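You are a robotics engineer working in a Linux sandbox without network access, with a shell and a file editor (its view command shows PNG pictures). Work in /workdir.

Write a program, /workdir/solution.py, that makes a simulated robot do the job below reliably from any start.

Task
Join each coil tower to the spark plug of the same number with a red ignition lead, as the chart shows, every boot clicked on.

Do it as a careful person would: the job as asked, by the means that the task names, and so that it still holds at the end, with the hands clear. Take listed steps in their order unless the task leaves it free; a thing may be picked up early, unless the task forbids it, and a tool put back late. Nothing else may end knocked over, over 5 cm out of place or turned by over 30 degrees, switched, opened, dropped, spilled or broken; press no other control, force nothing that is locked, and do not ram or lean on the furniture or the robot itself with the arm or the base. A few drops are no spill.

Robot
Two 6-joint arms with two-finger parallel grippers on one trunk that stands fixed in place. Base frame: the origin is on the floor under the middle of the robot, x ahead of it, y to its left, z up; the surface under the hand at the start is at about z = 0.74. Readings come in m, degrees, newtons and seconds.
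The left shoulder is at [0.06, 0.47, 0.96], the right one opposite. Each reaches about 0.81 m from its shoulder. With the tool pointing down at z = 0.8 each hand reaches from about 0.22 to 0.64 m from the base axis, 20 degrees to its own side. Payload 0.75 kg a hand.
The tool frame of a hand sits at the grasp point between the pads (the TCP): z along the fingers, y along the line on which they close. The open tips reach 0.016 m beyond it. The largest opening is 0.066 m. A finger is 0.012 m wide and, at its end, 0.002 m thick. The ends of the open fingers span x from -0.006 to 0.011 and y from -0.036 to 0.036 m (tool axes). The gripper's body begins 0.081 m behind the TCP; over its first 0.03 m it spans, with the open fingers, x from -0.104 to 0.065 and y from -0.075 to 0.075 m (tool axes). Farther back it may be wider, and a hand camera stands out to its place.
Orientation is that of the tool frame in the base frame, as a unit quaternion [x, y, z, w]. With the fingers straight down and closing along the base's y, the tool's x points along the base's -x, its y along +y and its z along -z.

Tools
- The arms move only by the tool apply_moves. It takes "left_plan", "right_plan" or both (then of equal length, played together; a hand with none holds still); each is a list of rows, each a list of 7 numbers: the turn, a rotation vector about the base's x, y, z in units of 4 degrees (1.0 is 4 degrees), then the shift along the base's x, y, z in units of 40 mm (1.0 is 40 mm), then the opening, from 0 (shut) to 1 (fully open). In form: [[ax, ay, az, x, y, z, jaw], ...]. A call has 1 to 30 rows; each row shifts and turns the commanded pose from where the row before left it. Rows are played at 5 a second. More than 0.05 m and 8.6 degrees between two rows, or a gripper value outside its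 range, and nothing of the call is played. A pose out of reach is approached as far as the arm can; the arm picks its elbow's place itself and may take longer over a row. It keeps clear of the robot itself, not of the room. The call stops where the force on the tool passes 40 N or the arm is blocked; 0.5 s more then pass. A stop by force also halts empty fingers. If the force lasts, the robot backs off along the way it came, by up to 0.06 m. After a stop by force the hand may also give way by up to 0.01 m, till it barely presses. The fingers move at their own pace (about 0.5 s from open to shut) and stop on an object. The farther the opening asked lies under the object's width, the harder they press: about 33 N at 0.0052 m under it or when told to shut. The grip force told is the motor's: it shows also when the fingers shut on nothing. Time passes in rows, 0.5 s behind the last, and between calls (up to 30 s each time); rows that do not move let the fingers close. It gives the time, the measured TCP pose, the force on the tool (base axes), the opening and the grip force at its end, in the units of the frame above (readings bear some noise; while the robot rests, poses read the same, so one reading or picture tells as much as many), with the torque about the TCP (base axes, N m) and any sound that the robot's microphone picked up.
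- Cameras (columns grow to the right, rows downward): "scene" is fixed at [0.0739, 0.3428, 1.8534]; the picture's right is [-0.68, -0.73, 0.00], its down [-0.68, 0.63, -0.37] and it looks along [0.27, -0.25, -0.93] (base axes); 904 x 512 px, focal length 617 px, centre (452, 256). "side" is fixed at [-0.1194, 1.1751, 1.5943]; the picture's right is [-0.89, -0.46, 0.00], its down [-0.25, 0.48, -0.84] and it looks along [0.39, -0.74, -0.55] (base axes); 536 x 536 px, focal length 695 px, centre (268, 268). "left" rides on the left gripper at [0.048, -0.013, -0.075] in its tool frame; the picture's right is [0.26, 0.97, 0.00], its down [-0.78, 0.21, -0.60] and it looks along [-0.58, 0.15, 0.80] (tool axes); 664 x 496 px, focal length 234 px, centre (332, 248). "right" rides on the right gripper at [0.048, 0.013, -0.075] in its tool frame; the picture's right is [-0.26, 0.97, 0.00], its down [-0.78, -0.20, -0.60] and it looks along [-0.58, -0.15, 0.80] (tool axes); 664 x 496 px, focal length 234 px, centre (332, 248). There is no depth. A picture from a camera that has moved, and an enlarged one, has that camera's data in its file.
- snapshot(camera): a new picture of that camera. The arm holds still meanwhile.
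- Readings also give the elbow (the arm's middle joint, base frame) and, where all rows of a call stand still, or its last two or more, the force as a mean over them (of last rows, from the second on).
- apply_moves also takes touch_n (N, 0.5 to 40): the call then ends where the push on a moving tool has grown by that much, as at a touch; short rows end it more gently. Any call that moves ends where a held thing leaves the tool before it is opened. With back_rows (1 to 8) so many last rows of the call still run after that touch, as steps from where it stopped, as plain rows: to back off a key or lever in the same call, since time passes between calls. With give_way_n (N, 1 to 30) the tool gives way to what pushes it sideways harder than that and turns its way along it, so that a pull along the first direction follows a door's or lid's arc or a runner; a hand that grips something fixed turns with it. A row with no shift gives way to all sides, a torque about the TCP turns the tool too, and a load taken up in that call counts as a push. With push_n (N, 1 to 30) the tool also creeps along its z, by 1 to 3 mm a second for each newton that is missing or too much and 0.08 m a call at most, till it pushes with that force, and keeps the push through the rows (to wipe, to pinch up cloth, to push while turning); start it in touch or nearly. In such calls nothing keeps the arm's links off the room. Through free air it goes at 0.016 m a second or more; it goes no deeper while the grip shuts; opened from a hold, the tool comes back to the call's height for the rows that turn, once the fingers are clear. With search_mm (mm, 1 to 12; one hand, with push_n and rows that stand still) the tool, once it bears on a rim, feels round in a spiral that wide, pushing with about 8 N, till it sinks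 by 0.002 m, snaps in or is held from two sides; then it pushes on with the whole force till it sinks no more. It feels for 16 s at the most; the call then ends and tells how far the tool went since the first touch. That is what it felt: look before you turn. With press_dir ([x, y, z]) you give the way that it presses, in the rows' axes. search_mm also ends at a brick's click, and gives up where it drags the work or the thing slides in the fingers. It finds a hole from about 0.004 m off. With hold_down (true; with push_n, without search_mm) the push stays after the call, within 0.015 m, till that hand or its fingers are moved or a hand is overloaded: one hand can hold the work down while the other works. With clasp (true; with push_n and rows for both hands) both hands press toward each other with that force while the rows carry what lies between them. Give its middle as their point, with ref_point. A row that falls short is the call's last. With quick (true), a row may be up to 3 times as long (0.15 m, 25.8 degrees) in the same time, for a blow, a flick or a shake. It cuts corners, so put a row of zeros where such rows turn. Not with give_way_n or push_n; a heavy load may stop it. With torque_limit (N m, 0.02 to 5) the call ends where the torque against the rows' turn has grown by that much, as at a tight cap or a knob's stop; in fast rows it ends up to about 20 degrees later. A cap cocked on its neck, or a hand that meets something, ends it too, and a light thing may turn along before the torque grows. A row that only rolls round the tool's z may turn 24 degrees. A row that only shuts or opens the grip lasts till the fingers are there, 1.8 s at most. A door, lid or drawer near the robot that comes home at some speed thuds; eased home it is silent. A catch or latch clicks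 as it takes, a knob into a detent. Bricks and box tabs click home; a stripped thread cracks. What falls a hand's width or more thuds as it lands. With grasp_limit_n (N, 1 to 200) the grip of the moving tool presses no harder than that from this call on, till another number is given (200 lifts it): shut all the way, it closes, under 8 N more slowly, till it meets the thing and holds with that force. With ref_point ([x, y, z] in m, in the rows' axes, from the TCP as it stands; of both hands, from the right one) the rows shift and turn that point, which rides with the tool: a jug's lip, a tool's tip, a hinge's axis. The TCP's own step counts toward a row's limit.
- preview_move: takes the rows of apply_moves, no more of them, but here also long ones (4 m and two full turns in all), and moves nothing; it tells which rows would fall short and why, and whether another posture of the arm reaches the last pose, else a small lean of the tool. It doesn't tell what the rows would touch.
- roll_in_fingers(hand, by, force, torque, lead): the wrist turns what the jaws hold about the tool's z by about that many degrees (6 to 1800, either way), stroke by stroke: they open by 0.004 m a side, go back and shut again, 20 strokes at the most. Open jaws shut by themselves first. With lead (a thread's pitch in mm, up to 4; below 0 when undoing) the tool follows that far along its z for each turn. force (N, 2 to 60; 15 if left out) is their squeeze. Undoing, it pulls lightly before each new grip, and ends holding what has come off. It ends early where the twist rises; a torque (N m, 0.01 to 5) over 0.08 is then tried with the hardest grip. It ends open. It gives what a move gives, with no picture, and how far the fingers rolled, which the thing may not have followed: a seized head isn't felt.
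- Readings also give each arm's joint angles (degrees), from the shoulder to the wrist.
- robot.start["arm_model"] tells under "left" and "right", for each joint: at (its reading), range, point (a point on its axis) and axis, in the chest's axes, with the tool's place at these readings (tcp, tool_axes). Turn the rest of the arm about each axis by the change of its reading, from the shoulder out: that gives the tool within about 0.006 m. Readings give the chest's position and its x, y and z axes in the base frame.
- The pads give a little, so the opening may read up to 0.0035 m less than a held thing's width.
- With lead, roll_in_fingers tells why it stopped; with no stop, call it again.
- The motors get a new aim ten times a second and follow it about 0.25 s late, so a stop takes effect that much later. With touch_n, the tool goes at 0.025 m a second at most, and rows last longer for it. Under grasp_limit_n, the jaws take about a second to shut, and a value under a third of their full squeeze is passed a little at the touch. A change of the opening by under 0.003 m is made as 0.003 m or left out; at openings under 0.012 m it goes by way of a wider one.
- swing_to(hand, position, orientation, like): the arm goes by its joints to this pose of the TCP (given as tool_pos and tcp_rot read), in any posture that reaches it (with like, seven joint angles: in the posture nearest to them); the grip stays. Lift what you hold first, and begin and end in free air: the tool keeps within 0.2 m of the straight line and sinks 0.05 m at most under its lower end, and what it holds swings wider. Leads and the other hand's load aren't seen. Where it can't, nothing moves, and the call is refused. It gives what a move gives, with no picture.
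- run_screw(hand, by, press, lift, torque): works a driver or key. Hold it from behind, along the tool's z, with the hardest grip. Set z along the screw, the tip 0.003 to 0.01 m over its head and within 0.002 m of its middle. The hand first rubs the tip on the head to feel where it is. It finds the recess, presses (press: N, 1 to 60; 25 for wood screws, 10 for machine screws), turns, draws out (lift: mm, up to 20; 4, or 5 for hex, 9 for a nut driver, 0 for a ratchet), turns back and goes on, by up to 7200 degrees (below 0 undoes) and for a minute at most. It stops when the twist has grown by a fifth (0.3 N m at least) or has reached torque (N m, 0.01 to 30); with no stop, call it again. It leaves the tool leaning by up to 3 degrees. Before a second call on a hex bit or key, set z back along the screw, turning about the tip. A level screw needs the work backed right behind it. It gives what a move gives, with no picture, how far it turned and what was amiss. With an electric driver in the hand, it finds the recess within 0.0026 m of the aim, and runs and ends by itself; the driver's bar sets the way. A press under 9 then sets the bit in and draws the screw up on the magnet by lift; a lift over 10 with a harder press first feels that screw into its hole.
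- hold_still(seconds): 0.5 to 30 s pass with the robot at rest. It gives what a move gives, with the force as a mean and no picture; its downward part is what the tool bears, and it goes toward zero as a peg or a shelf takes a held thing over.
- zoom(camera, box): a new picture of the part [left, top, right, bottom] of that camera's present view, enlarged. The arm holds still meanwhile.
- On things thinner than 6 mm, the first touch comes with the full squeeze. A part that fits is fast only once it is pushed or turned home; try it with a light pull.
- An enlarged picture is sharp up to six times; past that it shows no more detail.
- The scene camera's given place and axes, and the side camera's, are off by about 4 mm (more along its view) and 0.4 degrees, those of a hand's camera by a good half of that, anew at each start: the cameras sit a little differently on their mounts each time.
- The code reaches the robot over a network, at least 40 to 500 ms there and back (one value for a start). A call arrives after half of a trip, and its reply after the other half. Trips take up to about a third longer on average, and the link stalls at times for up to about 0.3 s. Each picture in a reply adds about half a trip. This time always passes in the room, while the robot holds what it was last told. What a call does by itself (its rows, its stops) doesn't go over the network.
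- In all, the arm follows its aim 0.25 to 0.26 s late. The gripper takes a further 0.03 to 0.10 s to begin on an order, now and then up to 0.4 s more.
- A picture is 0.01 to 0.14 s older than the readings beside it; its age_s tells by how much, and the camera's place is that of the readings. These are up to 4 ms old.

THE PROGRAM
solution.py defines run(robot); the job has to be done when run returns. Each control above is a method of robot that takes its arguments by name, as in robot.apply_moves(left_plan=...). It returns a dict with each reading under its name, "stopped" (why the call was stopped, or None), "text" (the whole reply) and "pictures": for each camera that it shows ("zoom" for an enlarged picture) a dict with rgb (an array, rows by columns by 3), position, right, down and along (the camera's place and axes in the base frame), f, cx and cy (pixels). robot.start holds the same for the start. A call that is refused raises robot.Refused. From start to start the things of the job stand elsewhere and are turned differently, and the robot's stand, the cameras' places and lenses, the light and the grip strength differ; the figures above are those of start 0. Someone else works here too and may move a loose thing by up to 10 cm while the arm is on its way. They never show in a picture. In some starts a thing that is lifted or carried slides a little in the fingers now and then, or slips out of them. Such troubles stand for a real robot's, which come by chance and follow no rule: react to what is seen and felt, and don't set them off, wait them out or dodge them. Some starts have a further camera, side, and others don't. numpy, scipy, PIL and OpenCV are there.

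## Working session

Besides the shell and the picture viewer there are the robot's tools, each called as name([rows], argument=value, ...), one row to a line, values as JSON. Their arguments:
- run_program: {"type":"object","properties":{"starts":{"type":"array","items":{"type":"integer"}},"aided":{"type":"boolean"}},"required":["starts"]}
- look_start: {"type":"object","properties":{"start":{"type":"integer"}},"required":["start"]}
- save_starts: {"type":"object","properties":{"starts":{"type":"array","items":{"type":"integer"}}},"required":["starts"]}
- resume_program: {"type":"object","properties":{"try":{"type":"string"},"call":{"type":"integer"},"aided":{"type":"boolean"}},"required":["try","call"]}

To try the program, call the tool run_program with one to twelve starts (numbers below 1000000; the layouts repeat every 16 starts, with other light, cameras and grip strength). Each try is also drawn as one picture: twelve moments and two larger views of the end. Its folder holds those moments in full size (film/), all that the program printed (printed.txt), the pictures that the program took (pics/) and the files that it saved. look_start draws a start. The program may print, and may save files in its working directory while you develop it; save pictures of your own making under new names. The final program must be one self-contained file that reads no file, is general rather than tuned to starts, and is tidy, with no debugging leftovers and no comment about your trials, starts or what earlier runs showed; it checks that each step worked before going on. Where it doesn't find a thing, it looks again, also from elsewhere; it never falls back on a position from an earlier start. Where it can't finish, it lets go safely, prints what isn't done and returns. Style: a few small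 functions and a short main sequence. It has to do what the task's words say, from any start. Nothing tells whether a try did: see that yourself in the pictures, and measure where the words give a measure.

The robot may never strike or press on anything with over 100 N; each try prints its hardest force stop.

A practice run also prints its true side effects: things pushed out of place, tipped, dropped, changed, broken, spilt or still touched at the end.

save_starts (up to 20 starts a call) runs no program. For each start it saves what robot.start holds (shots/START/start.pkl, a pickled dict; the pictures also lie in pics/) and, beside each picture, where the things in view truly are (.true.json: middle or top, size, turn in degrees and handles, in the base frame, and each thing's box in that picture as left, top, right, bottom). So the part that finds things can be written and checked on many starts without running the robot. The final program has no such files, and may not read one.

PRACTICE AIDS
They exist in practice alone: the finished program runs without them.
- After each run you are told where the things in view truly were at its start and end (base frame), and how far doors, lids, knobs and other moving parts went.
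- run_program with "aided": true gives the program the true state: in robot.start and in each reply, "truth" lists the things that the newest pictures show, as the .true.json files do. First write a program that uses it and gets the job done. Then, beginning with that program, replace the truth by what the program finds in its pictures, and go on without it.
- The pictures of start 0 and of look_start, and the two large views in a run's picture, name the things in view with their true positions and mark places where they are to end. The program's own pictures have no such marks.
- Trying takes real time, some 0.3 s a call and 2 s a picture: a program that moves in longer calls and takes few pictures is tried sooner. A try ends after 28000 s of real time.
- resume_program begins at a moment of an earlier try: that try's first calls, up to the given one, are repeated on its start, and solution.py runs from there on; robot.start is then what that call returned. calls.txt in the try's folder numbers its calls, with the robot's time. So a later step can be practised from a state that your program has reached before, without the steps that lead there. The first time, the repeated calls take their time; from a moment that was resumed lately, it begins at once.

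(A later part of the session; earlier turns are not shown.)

run_program(starts=[64,65,68,69,70,71,72,73,74,75,78,79])

```text
start 64: the program ran to its end; ended at 632 s after 455 calls; force stops 1, the hardest at 40 N; side effects: none; picture: runs/028_start64/film.png
truly, at the start (base frame, m): red ignition lead middle [0.447, 0.582, 0.746]; grey coil boot middle [0.584, 0.53, 0.751], turned 82.0 degrees; black plug boot middle [0.591, 0.567, 0.75], turned 73.0 degrees; red ignition lead middle [0.476, 0.415, 0.744]; grey coil boot middle [0.62, 0.372, 0.75], turned -119.0 degrees; black plug boot middle [0.585, 0.318, 0.749], turned -119.0 degrees; red ignition lead middle [0.316, -0.101, 0.746]; grey coil boot middle [0.472, -0.12, 0.75], turned -109.0 degrees; black plug boot middle [0.423, -0.202, 0.75], turned -118.0 degrees; red ignition lead middle [0.422, -0.192, 0.744]; grey coil boot middle [0.572, -0.174, 0.75], turned -96.0 degrees; black plug boot middle [0.559, -0.237, 0.749], turned -94.0 degrees
truly, at the end (base frame, m): red ignition lead middle [0.385, 0.11, 0.775]; grey coil boot middle [0.507, 0.195, 0.79], turned 91.0 degrees; black plug boot middle [0.51, 0.035, 0.79], turned 89.0 degrees; red ignition lead middle [0.368, 0.047, 0.764]; grey coil boot middle [0.507, 0.115, 0.79], turned -90.0 degrees; black plug boot middle [0.51, -0.01, 0.79], turned -90.0 degrees; red ignition lead middle [0.371, 0.05, 0.774]; grey coil boot middle [0.507, 0.155, 0.79], turned -90.0 degrees; black plug boot middle [0.51, -0.055, 0.79], turned -91.0 degrees; red ignition lead middle [0.39, 0.067, 0.782]; grey coil boot middle [0.507, 0.235, 0.79], turned -90.0 degrees; black plug boot middle [0.51, -0.1, 0.79], turned -91.0 degrees
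views 11 snaps 8 | STOP 167 stopped in row 2 (left hand): the force on the tool | the grasp failed | All four leads are clicked on.
snap at 32 22 34 22 16 22 26 18 | held by tail 0

start 65: the program ran to its end; ended at 585 s after 423 calls; force stops 0; side effects: none; picture: runs/028_start65/film.png
truly, at the start (base frame, m): red ignition lead middle [0.353, 0.367, 0.744]; grey coil boot middle [0.505, 0.359, 0.75], turned -105.0 degrees; black plug boot middle [0.481, 0.299, 0.749], turned -105.0 degrees; red ignition lead middle [0.302, 0.156, 0.744]; grey coil boot middle [0.444, 0.103, 0.75], turned -122.0 degrees; black plug boot middle [0.403, 0.053, 0.749], turned -122.0 degrees; red ignition lead middle [0.309, -0.188, 0.744]; grey coil boot middle [0.447, -0.249, 0.75], turned -126.0 degrees; black plug boot middle [0.403, -0.297, 0.749], turned -126.0 degrees; red ignition lead middle [0.409, -0.5, 0.744]; grey coil boot middle [0.531, -0.411, 0.75], turned -66.0 degrees; black plug boot middle [0.551, -0.472, 0.749], turned -66.0 degrees
truly, at the end (base frame, m): red ignition lead middle [0.39, -0.085, 0.775]; grey coil boot middle [0.507, 0.085, 0.79], turned -89.0 degrees; black plug boot middle [0.51, -0.25, 0.79], turned -91.0 degrees; red ignition lead middle [0.369, -0.041, 0.765]; grey coil boot middle [0.507, 0.045, 0.79], turned -89.0 degrees; black plug boot middle [0.51, -0.115, 0.79], turned -90.0 degrees; red ignition lead middle [0.372, -0.096, 0.766]; grey coil boot middle [0.507, 0.005, 0.79], turned -89.0 degrees; black plug boot middle [0.51, -0.205, 0.79], turned -91.0 degrees; red ignition lead middle [0.384, -0.073, 0.787]; grey coil boot middle [0.507, -0.035, 0.79], turned -90.0 degrees; black plug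 boot middle [0.51, -0.16, 0.79], turned -91.0 degrees
views 10 snaps 8 | All four leads are clicked on.
snap at 26 24 18 28 20 30 28 20 | held by tail 0

start 68: the program ran to its end; ended at 593 s after 380 calls; force stops 0; side effects: none; picture: runs/028_start68/film.png
truly, at the start (base frame, m): red ignition lead middle [0.46, 0.42, 0.744]; grey coil boot middle [0.608, 0.451, 0.75], turned -90.0 degrees; black plug boot middle [0.6, 0.387, 0.749], turned -91.0 degrees; red ignition lead middle [0.383, 0.297, 0.744]; grey coil boot middle [0.517, 0.367, 0.75], turned -74.0 degrees; black plug boot middle [0.527, 0.305, 0.749], turned -73.0 degrees; red ignition lead middle [0.454, -0.195, 0.744]; grey coil boot middle [0.608, -0.216, 0.75], turned -129.0 degrees; black plug boot middle [0.562, -0.261, 0.749], turned -129.0 degrees; red ignition lead middle [0.305, -0.369, 0.744]; grey coil boot middle [0.456, -0.364, 0.75], turned -100.0 degrees; black plug boot middle [0.438, -0.425, 0.749], turned -100.0 degrees; ignition lead chart middle [0.727, 0.058, 0.873], turned -96.0 degrees
truly, at the end (base frame, m): red ignition lead middle [0.46, 0.42, 0.744]; grey coil boot middle [0.608, 0.451, 0.75], turned -90.0 degrees; black plug boot middle [0.6, 0.387, 0.749], turned -91.0 degrees; red ignition lead middle [0.393, 0.325, 0.744]; grey coil boot middle [0.538, 0.369, 0.751], turned -85.0 degrees; black plug boot middle [0.537, 0.303, 0.75], turned -84.0 degrees; red ignition lead middle [0.316, 0.248, 0.766]; grey coil boot middle [0.457, 0.184, 0.79], turned 92.0 degrees; black plug boot middle [0.425, 0.264, 0.75], turned 124.0 degrees; red ignition lead middle [0.301, -0.373, 0.744]; grey coil boot middle [0.451, -0.361, 0.751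], turned -98.0 degrees; black plug boot middle [0.437, -0.427, 0.75], turned -98.0 degrees
views 15 snaps 1 | the boot lies out of the hand's way | Not done: no boot is clicked onto tower 1, tower 3, tower 2,
snap at 20 | held by tail 0

start 69: the program ran to its end; ended at 537 s after 392 calls; force stops 0; side effects: none; picture: runs/028_start69/film.png
truly, at the start (base frame, m): red ignition lead middle [0.413, 0.435, 0.744]; grey coil boot middle [0.564, 0.432, 0.75], turned -103.0 degrees; black plug boot middle [0.542, 0.371, 0.749], turned -103.0 degrees; red ignition lead middle [0.366, 0.206, 0.744]; grey coil boot middle [0.477, 0.309, 0.75], turned -59.0 degrees; black plug boot middle [0.503, 0.25, 0.749], turned -59.0 degrees; red ignition lead middle [0.416, -0.349, 0.744]; grey coil boot middle [0.56, -0.304, 0.75], turned -84.0 degrees; black plug boot middle [0.559, -0.369, 0.749], turned -84.0 degrees; red ignition lead middle [0.374, -0.503, 0.744]; grey coil boot middle [0.502, -0.423, 0.75], turned -69.0 degrees; black plug boot middle [0.517, -0.485, 0.749], turned -69.0 degrees; ignition lead chart middle [0.724, -0.014, 0.873], turned -87.0 degrees
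truly, at the end (base frame, m): red ignition lead middle [0.354, -0.02, 0.774]; grey coil boot middle [0.457, 0.094, 0.79], turned -88.0 degrees; black plug boot middle [0.46, -0.064, 0.79], turned -92.0 degrees; red ignition lead middle [0.342, -0.035, 0.766]; grey coil boot middle [0.457, 0.135, 0.79], turned -89.0 degrees; black plug boot middle [0.46, -0.199, 0.79], turned -92.0 degrees; red ignition lead middle [0.35, -0.043, 0.772]; grey coil boot middle [0.457, 0.054, 0.79], turned -88.0 degrees; black plug boot middle [0.46, -0.154, 0.79], turned -92.0 degrees; red ignition lead middle [0.337, -0.012, 0.781]; grey coil boot middle [0.457, 0.015, 0.79], turned -89.0 degrees; black plug boot middle [0.46, -0.11, 0.79], turned -91.0 degrees
views 9 snaps 8 | All four leads are clicked on.
snap at 26 14 28 16 20 36 24 16 | held by tail 0

start 70: the program ran to its end; ended at 807 s after 533 calls; force stops 0; side effects: none; picture: runs/028_start70/film.png
truly, at the start (base frame, m): red ignition lead middle [0.325, 0.327, 0.746]; grey coil boot middle [0.464, 0.382, 0.75], turned -80.0 degrees; black plug boot middle [0.469, 0.325, 0.75], turned -78.0 degrees; red ignition lead middle [0.321, 0.257, 0.746]; grey coil boot middle [0.458, 0.196, 0.75], turned -125.0 degrees; black plug boot middle [0.421, 0.155, 0.749], turned -123.0 degrees; red ignition lead middle [0.335, -0.278, 0.744]; grey coil boot middle [0.485, -0.263, 0.75], turned -96.0 degrees; black plug boot middle [0.471, -0.326, 0.749], turned -96.0 degrees; red ignition lead middle [0.349, -0.5, 0.744]; grey coil boot middle [0.482, -0.426, 0.75], turned -72.0 degrees; black plug boot middle [0.493, -0.489, 0.749], turned -72.0 degrees
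truly, at the end (base frame, m): red ignition lead middle [0.325, 0.327, 0.746]; grey coil boot middle [0.464, 0.382, 0.75], turned -80.0 degrees; black plug boot middle [0.469, 0.325, 0.75], turned -78.0 degrees; red ignition lead middle [0.321, 0.257, 0.746]; grey coil boot middle [0.458, 0.196, 0.75], turned -125.0 degrees; black plug boot middle [0.421, 0.155, 0.749], turned -123.0 degrees; red ignition lead middle [0.335, -0.278, 0.744]; grey coil boot middle [0.485, -0.263, 0.75], turned -96.0 degrees; black plug boot middle [0.471, -0.326, 0.749], turned -96.0 degrees; red ignition lead middle [0.349, -0.5, 0.744]; grey coil boot middle [0.482, -0.426, 0.75], turned -72.0 degrees; black plug boot middle [0.493, -0.489, 0.749], turned -72.0 degrees
views 0 snaps 0 | a number is not to be made out | a number is not to be made out | a number is not to be made out | a number is not to be made out | a number is not to be made out | a number is not to be made out | a number is not to be made out | a number is not to be made out | a number is not to be made out | a number is not to be made out | a number is not to be made out | Not done: no boot is clicked onto tower ?, tower ?, tower ?,
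snap at | held by tail 0

start 71: the program ran to its end; ended at 1203 s after 754 calls; force stops 3, the hardest at 43 N; side effects: none; picture: runs/028_start71/film.png
truly, at the start (base frame, m): red ignition lead middle [0.308, 0.353, 0.744]; grey coil boot middle [0.459, 0.372, 0.75], turned -95.0 degrees; black plug boot middle [0.446, 0.309, 0.749], turned -95.0 degrees; red ignition lead middle [0.433, 0.355, 0.749]; grey coil boot middle [0.574, 0.306, 0.75], turned -123.0 degrees; black plug boot middle [0.532, 0.257, 0.749], turned -123.0 degrees; red ignition lead middle [0.275, -0.19, 0.744]; grey coil boot middle [0.417, -0.244, 0.75], turned -123.0 degrees; black plug boot middle [0.375, -0.293, 0.749], turned -123.0 degrees; red ignition lead middle [0.404, -0.368, 0.744]; grey coil boot middle [0.536, -0.294, 0.75], turned -72.0 degrees; black plug boot middle [0.548, -0.357, 0.749], turned -72.0 degrees
truly, at the end (base frame, m): red ignition lead middle [0.319, 0.014, 0.766]; grey coil boot middle [0.457, 0.095, 0.79], turned -89.0 degrees; black plug boot middle [0.46, -0.065, 0.79], turned -91.0 degrees; red ignition lead middle [0.343, -0.043, 0.779]; grey coil boot middle [0.457, 0.134, 0.79], turned -87.0 degrees; black plug boot middle [0.46, -0.2, 0.79], turned -91.0 degrees; red ignition lead middle [0.346, -0.077, 0.779]; grey coil boot middle [0.456, 0.054, 0.79], turned -88.0 degrees; black plug boot middle [0.46, -0.155, 0.79], turned -90.0 degrees; red ignition lead middle [0.362, -0.093, 0.784]; grey coil boot middle [0.457, 0.015, 0.79], turned 91.0 degrees; black plug boot middle [0.46, -0.111, 0.79], turned -89.0 degrees
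views 23 snaps 8 | stopped in row 1 (right hand): the held thing left the tool; | STOP 521 stopped in row 10 (left hand): the force on the too | stopped in row 10 (left hand): the force on the tool passed  | STOP 553 stopped in row 13 (right hand): the force on the to | stopped in row 13 (right hand): the force on the tool passed | the grasp failed | the boot is not to be had | the boot is not to be had | the lead is caught | STOP 676 stopped in row 11 (right hand): the force on the to | stopped in row 11 (right hand): the force on the tool passed | All four leads are clicked on.
snap at 34 22 20 24 24 22 24 14 | held by tail 0

start 72: the program ran to its end; ended at 641 s after 379 calls; force stops 0; side effects: none; picture: runs/028_start72/film.png
truly, at the start (base frame, m): red ignition lead middle [0.355, 0.333, 0.744]; grey coil boot middle [0.501, 0.374, 0.75], turned -86.0 degrees; black plug boot middle [0.498, 0.309, 0.749], turned -86.0 degrees; red ignition lead middle [0.318, 0.069, 0.744]; grey coil boot middle [0.45, 0.142, 0.75], turned -73.0 degrees; black plug boot middle [0.462, 0.078, 0.749], turned -73.0 degrees; red ignition lead middle [0.327, -0.268, 0.744]; grey coil boot middle [0.478, -0.272, 0.75], turned -103.0 degrees; black plug boot middle [0.456, -0.332, 0.749], turned -103.0 degrees; red ignition lead middle [0.447, -0.478, 0.744]; grey coil boot middle [0.588, -0.422, 0.75], turned -80.0 degrees; black plug boot middle [0.591, -0.487, 0.749], turned -80.0 degrees
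truly, at the end (base frame, m): red ignition lead middle [0.405, -0.023, 0.771]; grey coil boot middle [0.507, 0.094, 0.79], turned -87.0 degrees; black plug boot middle [0.51, -0.064, 0.79], turned -92.0 degrees; red ignition lead middle [0.392, -0.035, 0.765]; grey coil boot middle [0.507, 0.134, 0.79], turned -89.0 degrees; black plug boot middle [0.51, -0.199, 0.79], turned -92.0 degrees; red ignition lead middle [0.421, -0.057, 0.769]; grey coil boot middle [0.507, 0.054, 0.79], turned -88.0 degrees; black plug boot middle [0.51, -0.155, 0.79], turned -89.0 degrees; red ignition lead middle [0.403, 0.009, 0.78]; grey coil boot middle [0.507, 0.015, 0.79], turned -90.0 degrees; black plug boot middle [0.51, -0.109, 0.79], turned -92.0 degrees
views 9 snaps 8 | All four leads are clicked on.
snap at 30 18 26 14 14 24 20 12 | held by tail 0

start 73: the program did not end by itself; ended at 353 s after 261 calls; force stops 0; side effects: none; picture: runs/028_start73/film.png
truly, at the start (base frame, m): red ignition lead middle [0.489, 0.309, 0.744]; grey coil boot middle [0.613, 0.388, 0.75], turned -62.0 degrees; black plug boot middle [0.636, 0.327, 0.749], turned -62.0 degrees; red ignition lead middle [0.38, 0.179, 0.744]; grey coil boot middle [0.505, 0.264, 0.75], turned -67.0 degrees; black plug boot middle [0.522, 0.202, 0.749], turned -67.0 degrees; red ignition lead middle [0.299, -0.326, 0.744]; grey coil boot middle [0.415, -0.229, 0.75], turned -62.0 degrees; black plug boot middle [0.438, -0.289, 0.749], turned -62.0 degrees; red ignition lead middle [0.424, -0.413, 0.744]; grey coil boot middle [0.567, -0.364, 0.75], turned -83.0 degrees; black plug boot middle [0.567, -0.429, 0.749], turned -83.0 degrees
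truly, at the end (base frame, m): red ignition lead middle [0.488, 0.313, 0.744]; grey coil boot middle [0.613, 0.388, 0.751], turned -63.0 degrees; black plug boot middle [0.636, 0.327, 0.749], turned -64.0 degrees; red ignition lead middle [0.391, -0.034, 0.774]; grey coil boot middle [0.507, 0.135, 0.79], turned -89.0 degrees; black plug boot middle [0.51, -0.2, 0.79], turned -90.0 degrees; red ignition lead middle [0.373, -0.053, 0.765]; grey coil boot middle [0.507, 0.054, 0.79], turned -88.0 degrees; black plug boot middle [0.51, -0.155, 0.79], turned -91.0 degrees; red ignition lead middle [0.424, -0.413, 0.744]; grey coil boot middle [0.567, -0.364, 0.75], turned -83.0 degrees; black plug boot middle [0.567, -0.429, 0.749], turned -83.0 degrees

start 74: the program ran to its end; ended at 707 s after 483 calls; force stops 1, the hardest at 40 N; side effects: none; picture: runs/028_start74/film.png
truly, at the start (base frame, m): red ignition lead middle [0.429, 0.337, 0.744]; grey coil boot middle [0.566, 0.4, 0.75], turned -77.0 degrees; black plug boot middle [0.573, 0.336, 0.749], turned -77.0 degrees; red ignition lead middle [0.298, 0.111, 0.744]; grey coil boot middle [0.419, 0.201, 0.75], turned -65.0 degrees; black plug boot middle [0.439, 0.139, 0.749], turned -65.0 degrees; red ignition lead middle [0.338, -0.143, 0.746]; grey coil boot middle [0.487, -0.168, 0.75], turned -112.0 degrees; black plug boot middle [0.452, -0.238, 0.75], turned -118.0 degrees; red ignition lead middle [0.45, -0.243, 0.744]; grey coil boot middle [0.596, -0.286, 0.75], turned -118.0 degrees; black plug boot middle [0.559, -0.339, 0.749], turned -118.0 degrees
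truly, at the end (base frame, m): red ignition lead middle [0.389, 0.001, 0.781]; grey coil boot middle [0.507, 0.095, 0.79], turned -89.0 degrees; black plug boot middle [0.51, -0.064, 0.79], turned -92.0 degrees; red ignition lead middle [0.392, -0.036, 0.77]; grey coil boot middle [0.506, 0.134, 0.79], turned -87.0 degrees; black plug boot middle [0.51, -0.199, 0.79], turned -92.0 degrees; red ignition lead middle [0.374, -0.053, 0.761]; grey coil boot middle [0.507, 0.055, 0.79], turned -88.0 degrees; black plug boot middle [0.51, -0.155, 0.79], turned -91.0 degrees; red ignition lead middle [0.37, -0.067, 0.771]; grey coil boot middle [0.507, 0.015, 0.79], turned -90.0 degrees; black plug boot middle [0.51, -0.11, 0.79], turned -90.0 degrees
views 12 snaps 8 | STOP 317 stopped in row 5 (left hand): the force on the tool | stopped in row 5 (left hand): the force on the tool passed i | All four leads are clicked on.
snap at 16 30 14 26 26 14 18 40 | held by tail 0

start 75: the program ran to its end; ended at 1530 s after 990 calls; force stops 12, the hardest at 40 N; side effects: none; picture: runs/028_start75/film.png
truly, at the start (base frame, m): red ignition lead middle [0.426, 0.422, 0.744]; grey coil boot middle [0.577, 0.43, 0.75], turned -99.0 degrees; black plug boot middle [0.559, 0.368, 0.749], turned -99.0 degrees; red ignition lead middle [0.32, 0.297, 0.744]; grey coil boot middle [0.466, 0.257, 0.75], turned -117.0 degrees; black plug boot middle [0.43, 0.204, 0.749], turned -117.0 degrees; red ignition lead middle [0.321, -0.361, 0.748]; grey coil boot middle [0.416, -0.248, 0.751], turned -49.0 degrees; black plug boot middle [0.43, -0.271, 0.75], turned -40.0 degrees; red ignition lead middle [0.421, -0.333, 0.744]; grey coil boot middle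 [0.564, -0.278, 0.75], turned -81.0 degrees; black plug boot middle [0.562, -0.345, 0.749], turned -78.0 degrees
truly, at the end (base frame, m): red ignition lead middle [0.426, 0.422, 0.744]; grey coil boot middle [0.577, 0.43, 0.75], turned -99.0 degrees; black plug boot middle [0.559, 0.368, 0.749], turned -99.0 degrees; red ignition lead middle [0.39, -0.037, 0.774]; grey coil boot middle [0.507, 0.134, 0.79], turned -87.0 degrees; black plug boot middle [0.51, -0.2, 0.79], turned -90.0 degrees; red ignition lead middle [0.373, -0.052, 0.765]; grey coil boot middle [0.507, 0.054, 0.79], turned -88.0 degrees; black plug boot middle [0.51, -0.155, 0.79], turned -91.0 degrees; red ignition lead middle [0.42, -0.332, 0.744]; grey coil boot middle [0.564, -0.278, 0.751], turned -81.0 degrees; black plug boot middle [0.562, -0.345, 0.75], turned -79.0 degrees
views 5 snaps 3 | STOP 828 stopped in row 2 (right hand): the force on the too | PRESS_ON plug 4 | STOP 857 stopped in row 2 (right hand): the force on the too | PRESS_ON plug 4 | STOP 889 stopped in row 2 (right hand): the force on the too | PRESS_ON plug 4 | STOP 919 stopped in row 2 (right hand): the force on the too | PRESS_ON plug 4 | STOP 951 stopped in row 2 (right hand): the force on the too | PRESS_ON plug 4 | STOP 984 stopped in row 2 (right hand): the force on the too | Not done: no boot is clicked onto tower 1, tower 2, plug 1, 
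snap at 30 28 16 | held by tail 12

start 78: the program ran to its end; ended at 538 s after 412 calls; force stops 0; side effects: none; picture: runs/028_start78/film.png
truly, at the start (base frame, m): red ignition lead middle [0.498, 0.435, 0.744]; grey coil boot middle [0.649, 0.451, 0.75], turned -96.0 degrees; black plug boot middle [0.635, 0.388, 0.749], turned -96.0 degrees; red ignition lead middle [0.341, 0.188, 0.744]; grey coil boot middle [0.487, 0.227, 0.75], turned -87.0 degrees; black plug boot middle [0.482, 0.162, 0.749], turned -87.0 degrees; red ignition lead middle [0.326, -0.258, 0.751]; grey coil boot middle [0.461, -0.19, 0.75], turned -72.0 degrees; black plug boot middle [0.467, -0.245, 0.751], turned -75.0 degrees; red ignition lead middle [0.324, -0.28, 0.772]; grey coil boot middle [0.468, -0.304, 0.751], turned -134.0 degrees; black plug boot middle [0.431, -0.375, 0.754], turned -41.0 degrees
truly, at the end (base frame, m): red ignition lead middle [0.391, 0.062, 0.784]; grey coil boot middle [0.507, 0.144, 0.79], turned -88.0 degrees; black plug boot middle [0.51, -0.014, 0.79], turned -92.0 degrees; red ignition lead middle [0.373, -0.003, 0.762]; grey coil boot middle [0.507, 0.105, 0.79], turned -89.0 degrees; black plug boot middle [0.51, -0.105, 0.79], turned -91.0 degrees; red ignition lead middle [0.392, 0.014, 0.771]; grey coil boot middle [0.507, 0.185, 0.79], turned -89.0 degrees; black plug boot middle [0.51, -0.149, 0.79], turned -92.0 degrees; red ignition lead middle [0.389, 0.02, 0.783]; grey coil boot middle [0.507, 0.064, 0.79], turned -87.0 degrees; black plug boot middle [0.51, -0.059, 0.79], turned -91.0 degrees
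views 10 snaps 8 | All four leads are clicked on.
snap at 26 22 24 16 24 16 20 32 | held by tail 0

start 79: the program ran to its end; ended at 1253 s after 737 calls; force stops 6, the hardest at 58 N; side effects: none; picture: runs/028_start79/film.png
truly, at the start (base frame, m): red ignition lead middle [0.353, 0.311, 0.75]; grey coil boot middle [0.454, 0.409, 0.751], turned 144.0 degrees; black plug boot middle [0.473, 0.383, 0.749], turned 116.0 degrees; red ignition lead middle [0.349, 0.254, 0.746]; grey coil boot middle [0.462, 0.16, 0.75], turned -142.0 degrees; black plug boot middle [0.409, 0.117, 0.749], turned -144.0 degrees; red ignition lead middle [0.34, -0.178, 0.744]; grey coil boot middle [0.486, -0.136, 0.75], turned -86.0 degrees; black plug boot middle [0.483, -0.201, 0.749], turned -86.0 degrees; red ignition lead middle [0.345, -0.467, 0.744]; grey coil boot middle [0.453, -0.361, 0.75], turned -57.0 degrees; black plug boot middle [0.481, -0.419, 0.749], turned -57.0 degrees
truly, at the end (base frame, m): red ignition lead middle [0.385, 0.033, 0.775]; grey coil boot middle [0.506, 0.095, 0.79], turned 91.0 degrees; black plug boot middle [0.501, 0.088, 0.754], turned 111.0 degrees; red ignition lead middle [0.393, -0.044, 0.779]; grey coil boot middle [0.506, 0.134, 0.79], turned -86.0 degrees; black plug boot middle [0.508, -0.2, 0.791], turned -89.0 degrees; red ignition lead middle [0.373, -0.051, 0.764]; grey coil boot middle [0.507, 0.054, 0.789], turned -87.0 degrees; black plug boot middle [0.51, -0.155, 0.79], turned -91.0 degrees; red ignition lead middle [0.345, -0.467, 0.744]; grey coil boot middle [0.453, -0.361, 0.75], turned -57.0 degrees; black plug boot middle [0.481, -0.419, 0.749], turned -57.0 degrees
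views 23 snaps 5 | the lead is caught | STOP 554 stopped in row 5 (left hand): the force on the tool | stopped in row 5 (left hand): the force on the tool passed i | STOP 586 stopped in row 8 (right hand): the arm was blocked; | stopped in row 8 (right hand): the arm was blocked; the comm | STOP 618 stopped in row 6 (right hand): the force on the too | stopped in row 6 (right hand): the force on the tool passed  | the grasp failed | the grasp failed | the grasp failed | the lead is caught | Not done: no boot is clicked onto tower 2, plug 1, plug 2
snap at 30 28 18 26 20 | held by tail 0
```

```bash
cd /workdir && ls && cat mk.sh && wc -l src/* && tail -30 runs/028_start73/printed.txt
```

```text
__pycache__
dev
mk.sh
pics
runs
shots
solution.py
src
start0
#!/bin/sh
# mk.sh eN : dev build with logger ; mk.sh : final build
cd /workdir
if [ -n "$1" ]; then cat src/*.py | sed 's/^def run(robot):/def real_run(robot):/' > solution.py; cat dev/logger.py dev/$1.py >> solution.py; else cat src/*.py | grep -v "# DEV$" > solution.py; fi
python3 -m py_compile solution.py && wc -l solution.py
   15 src/00_head.py
  218 src/10_vision.py
   79 src/20_models.py
  201 src/30_hand.py
  136 src/40_rig.py
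  146 src/50_overview.py
  150 src/60_plan.py
  177 src/70_steps.py
  117 src/90_main.py
 1239 total
```

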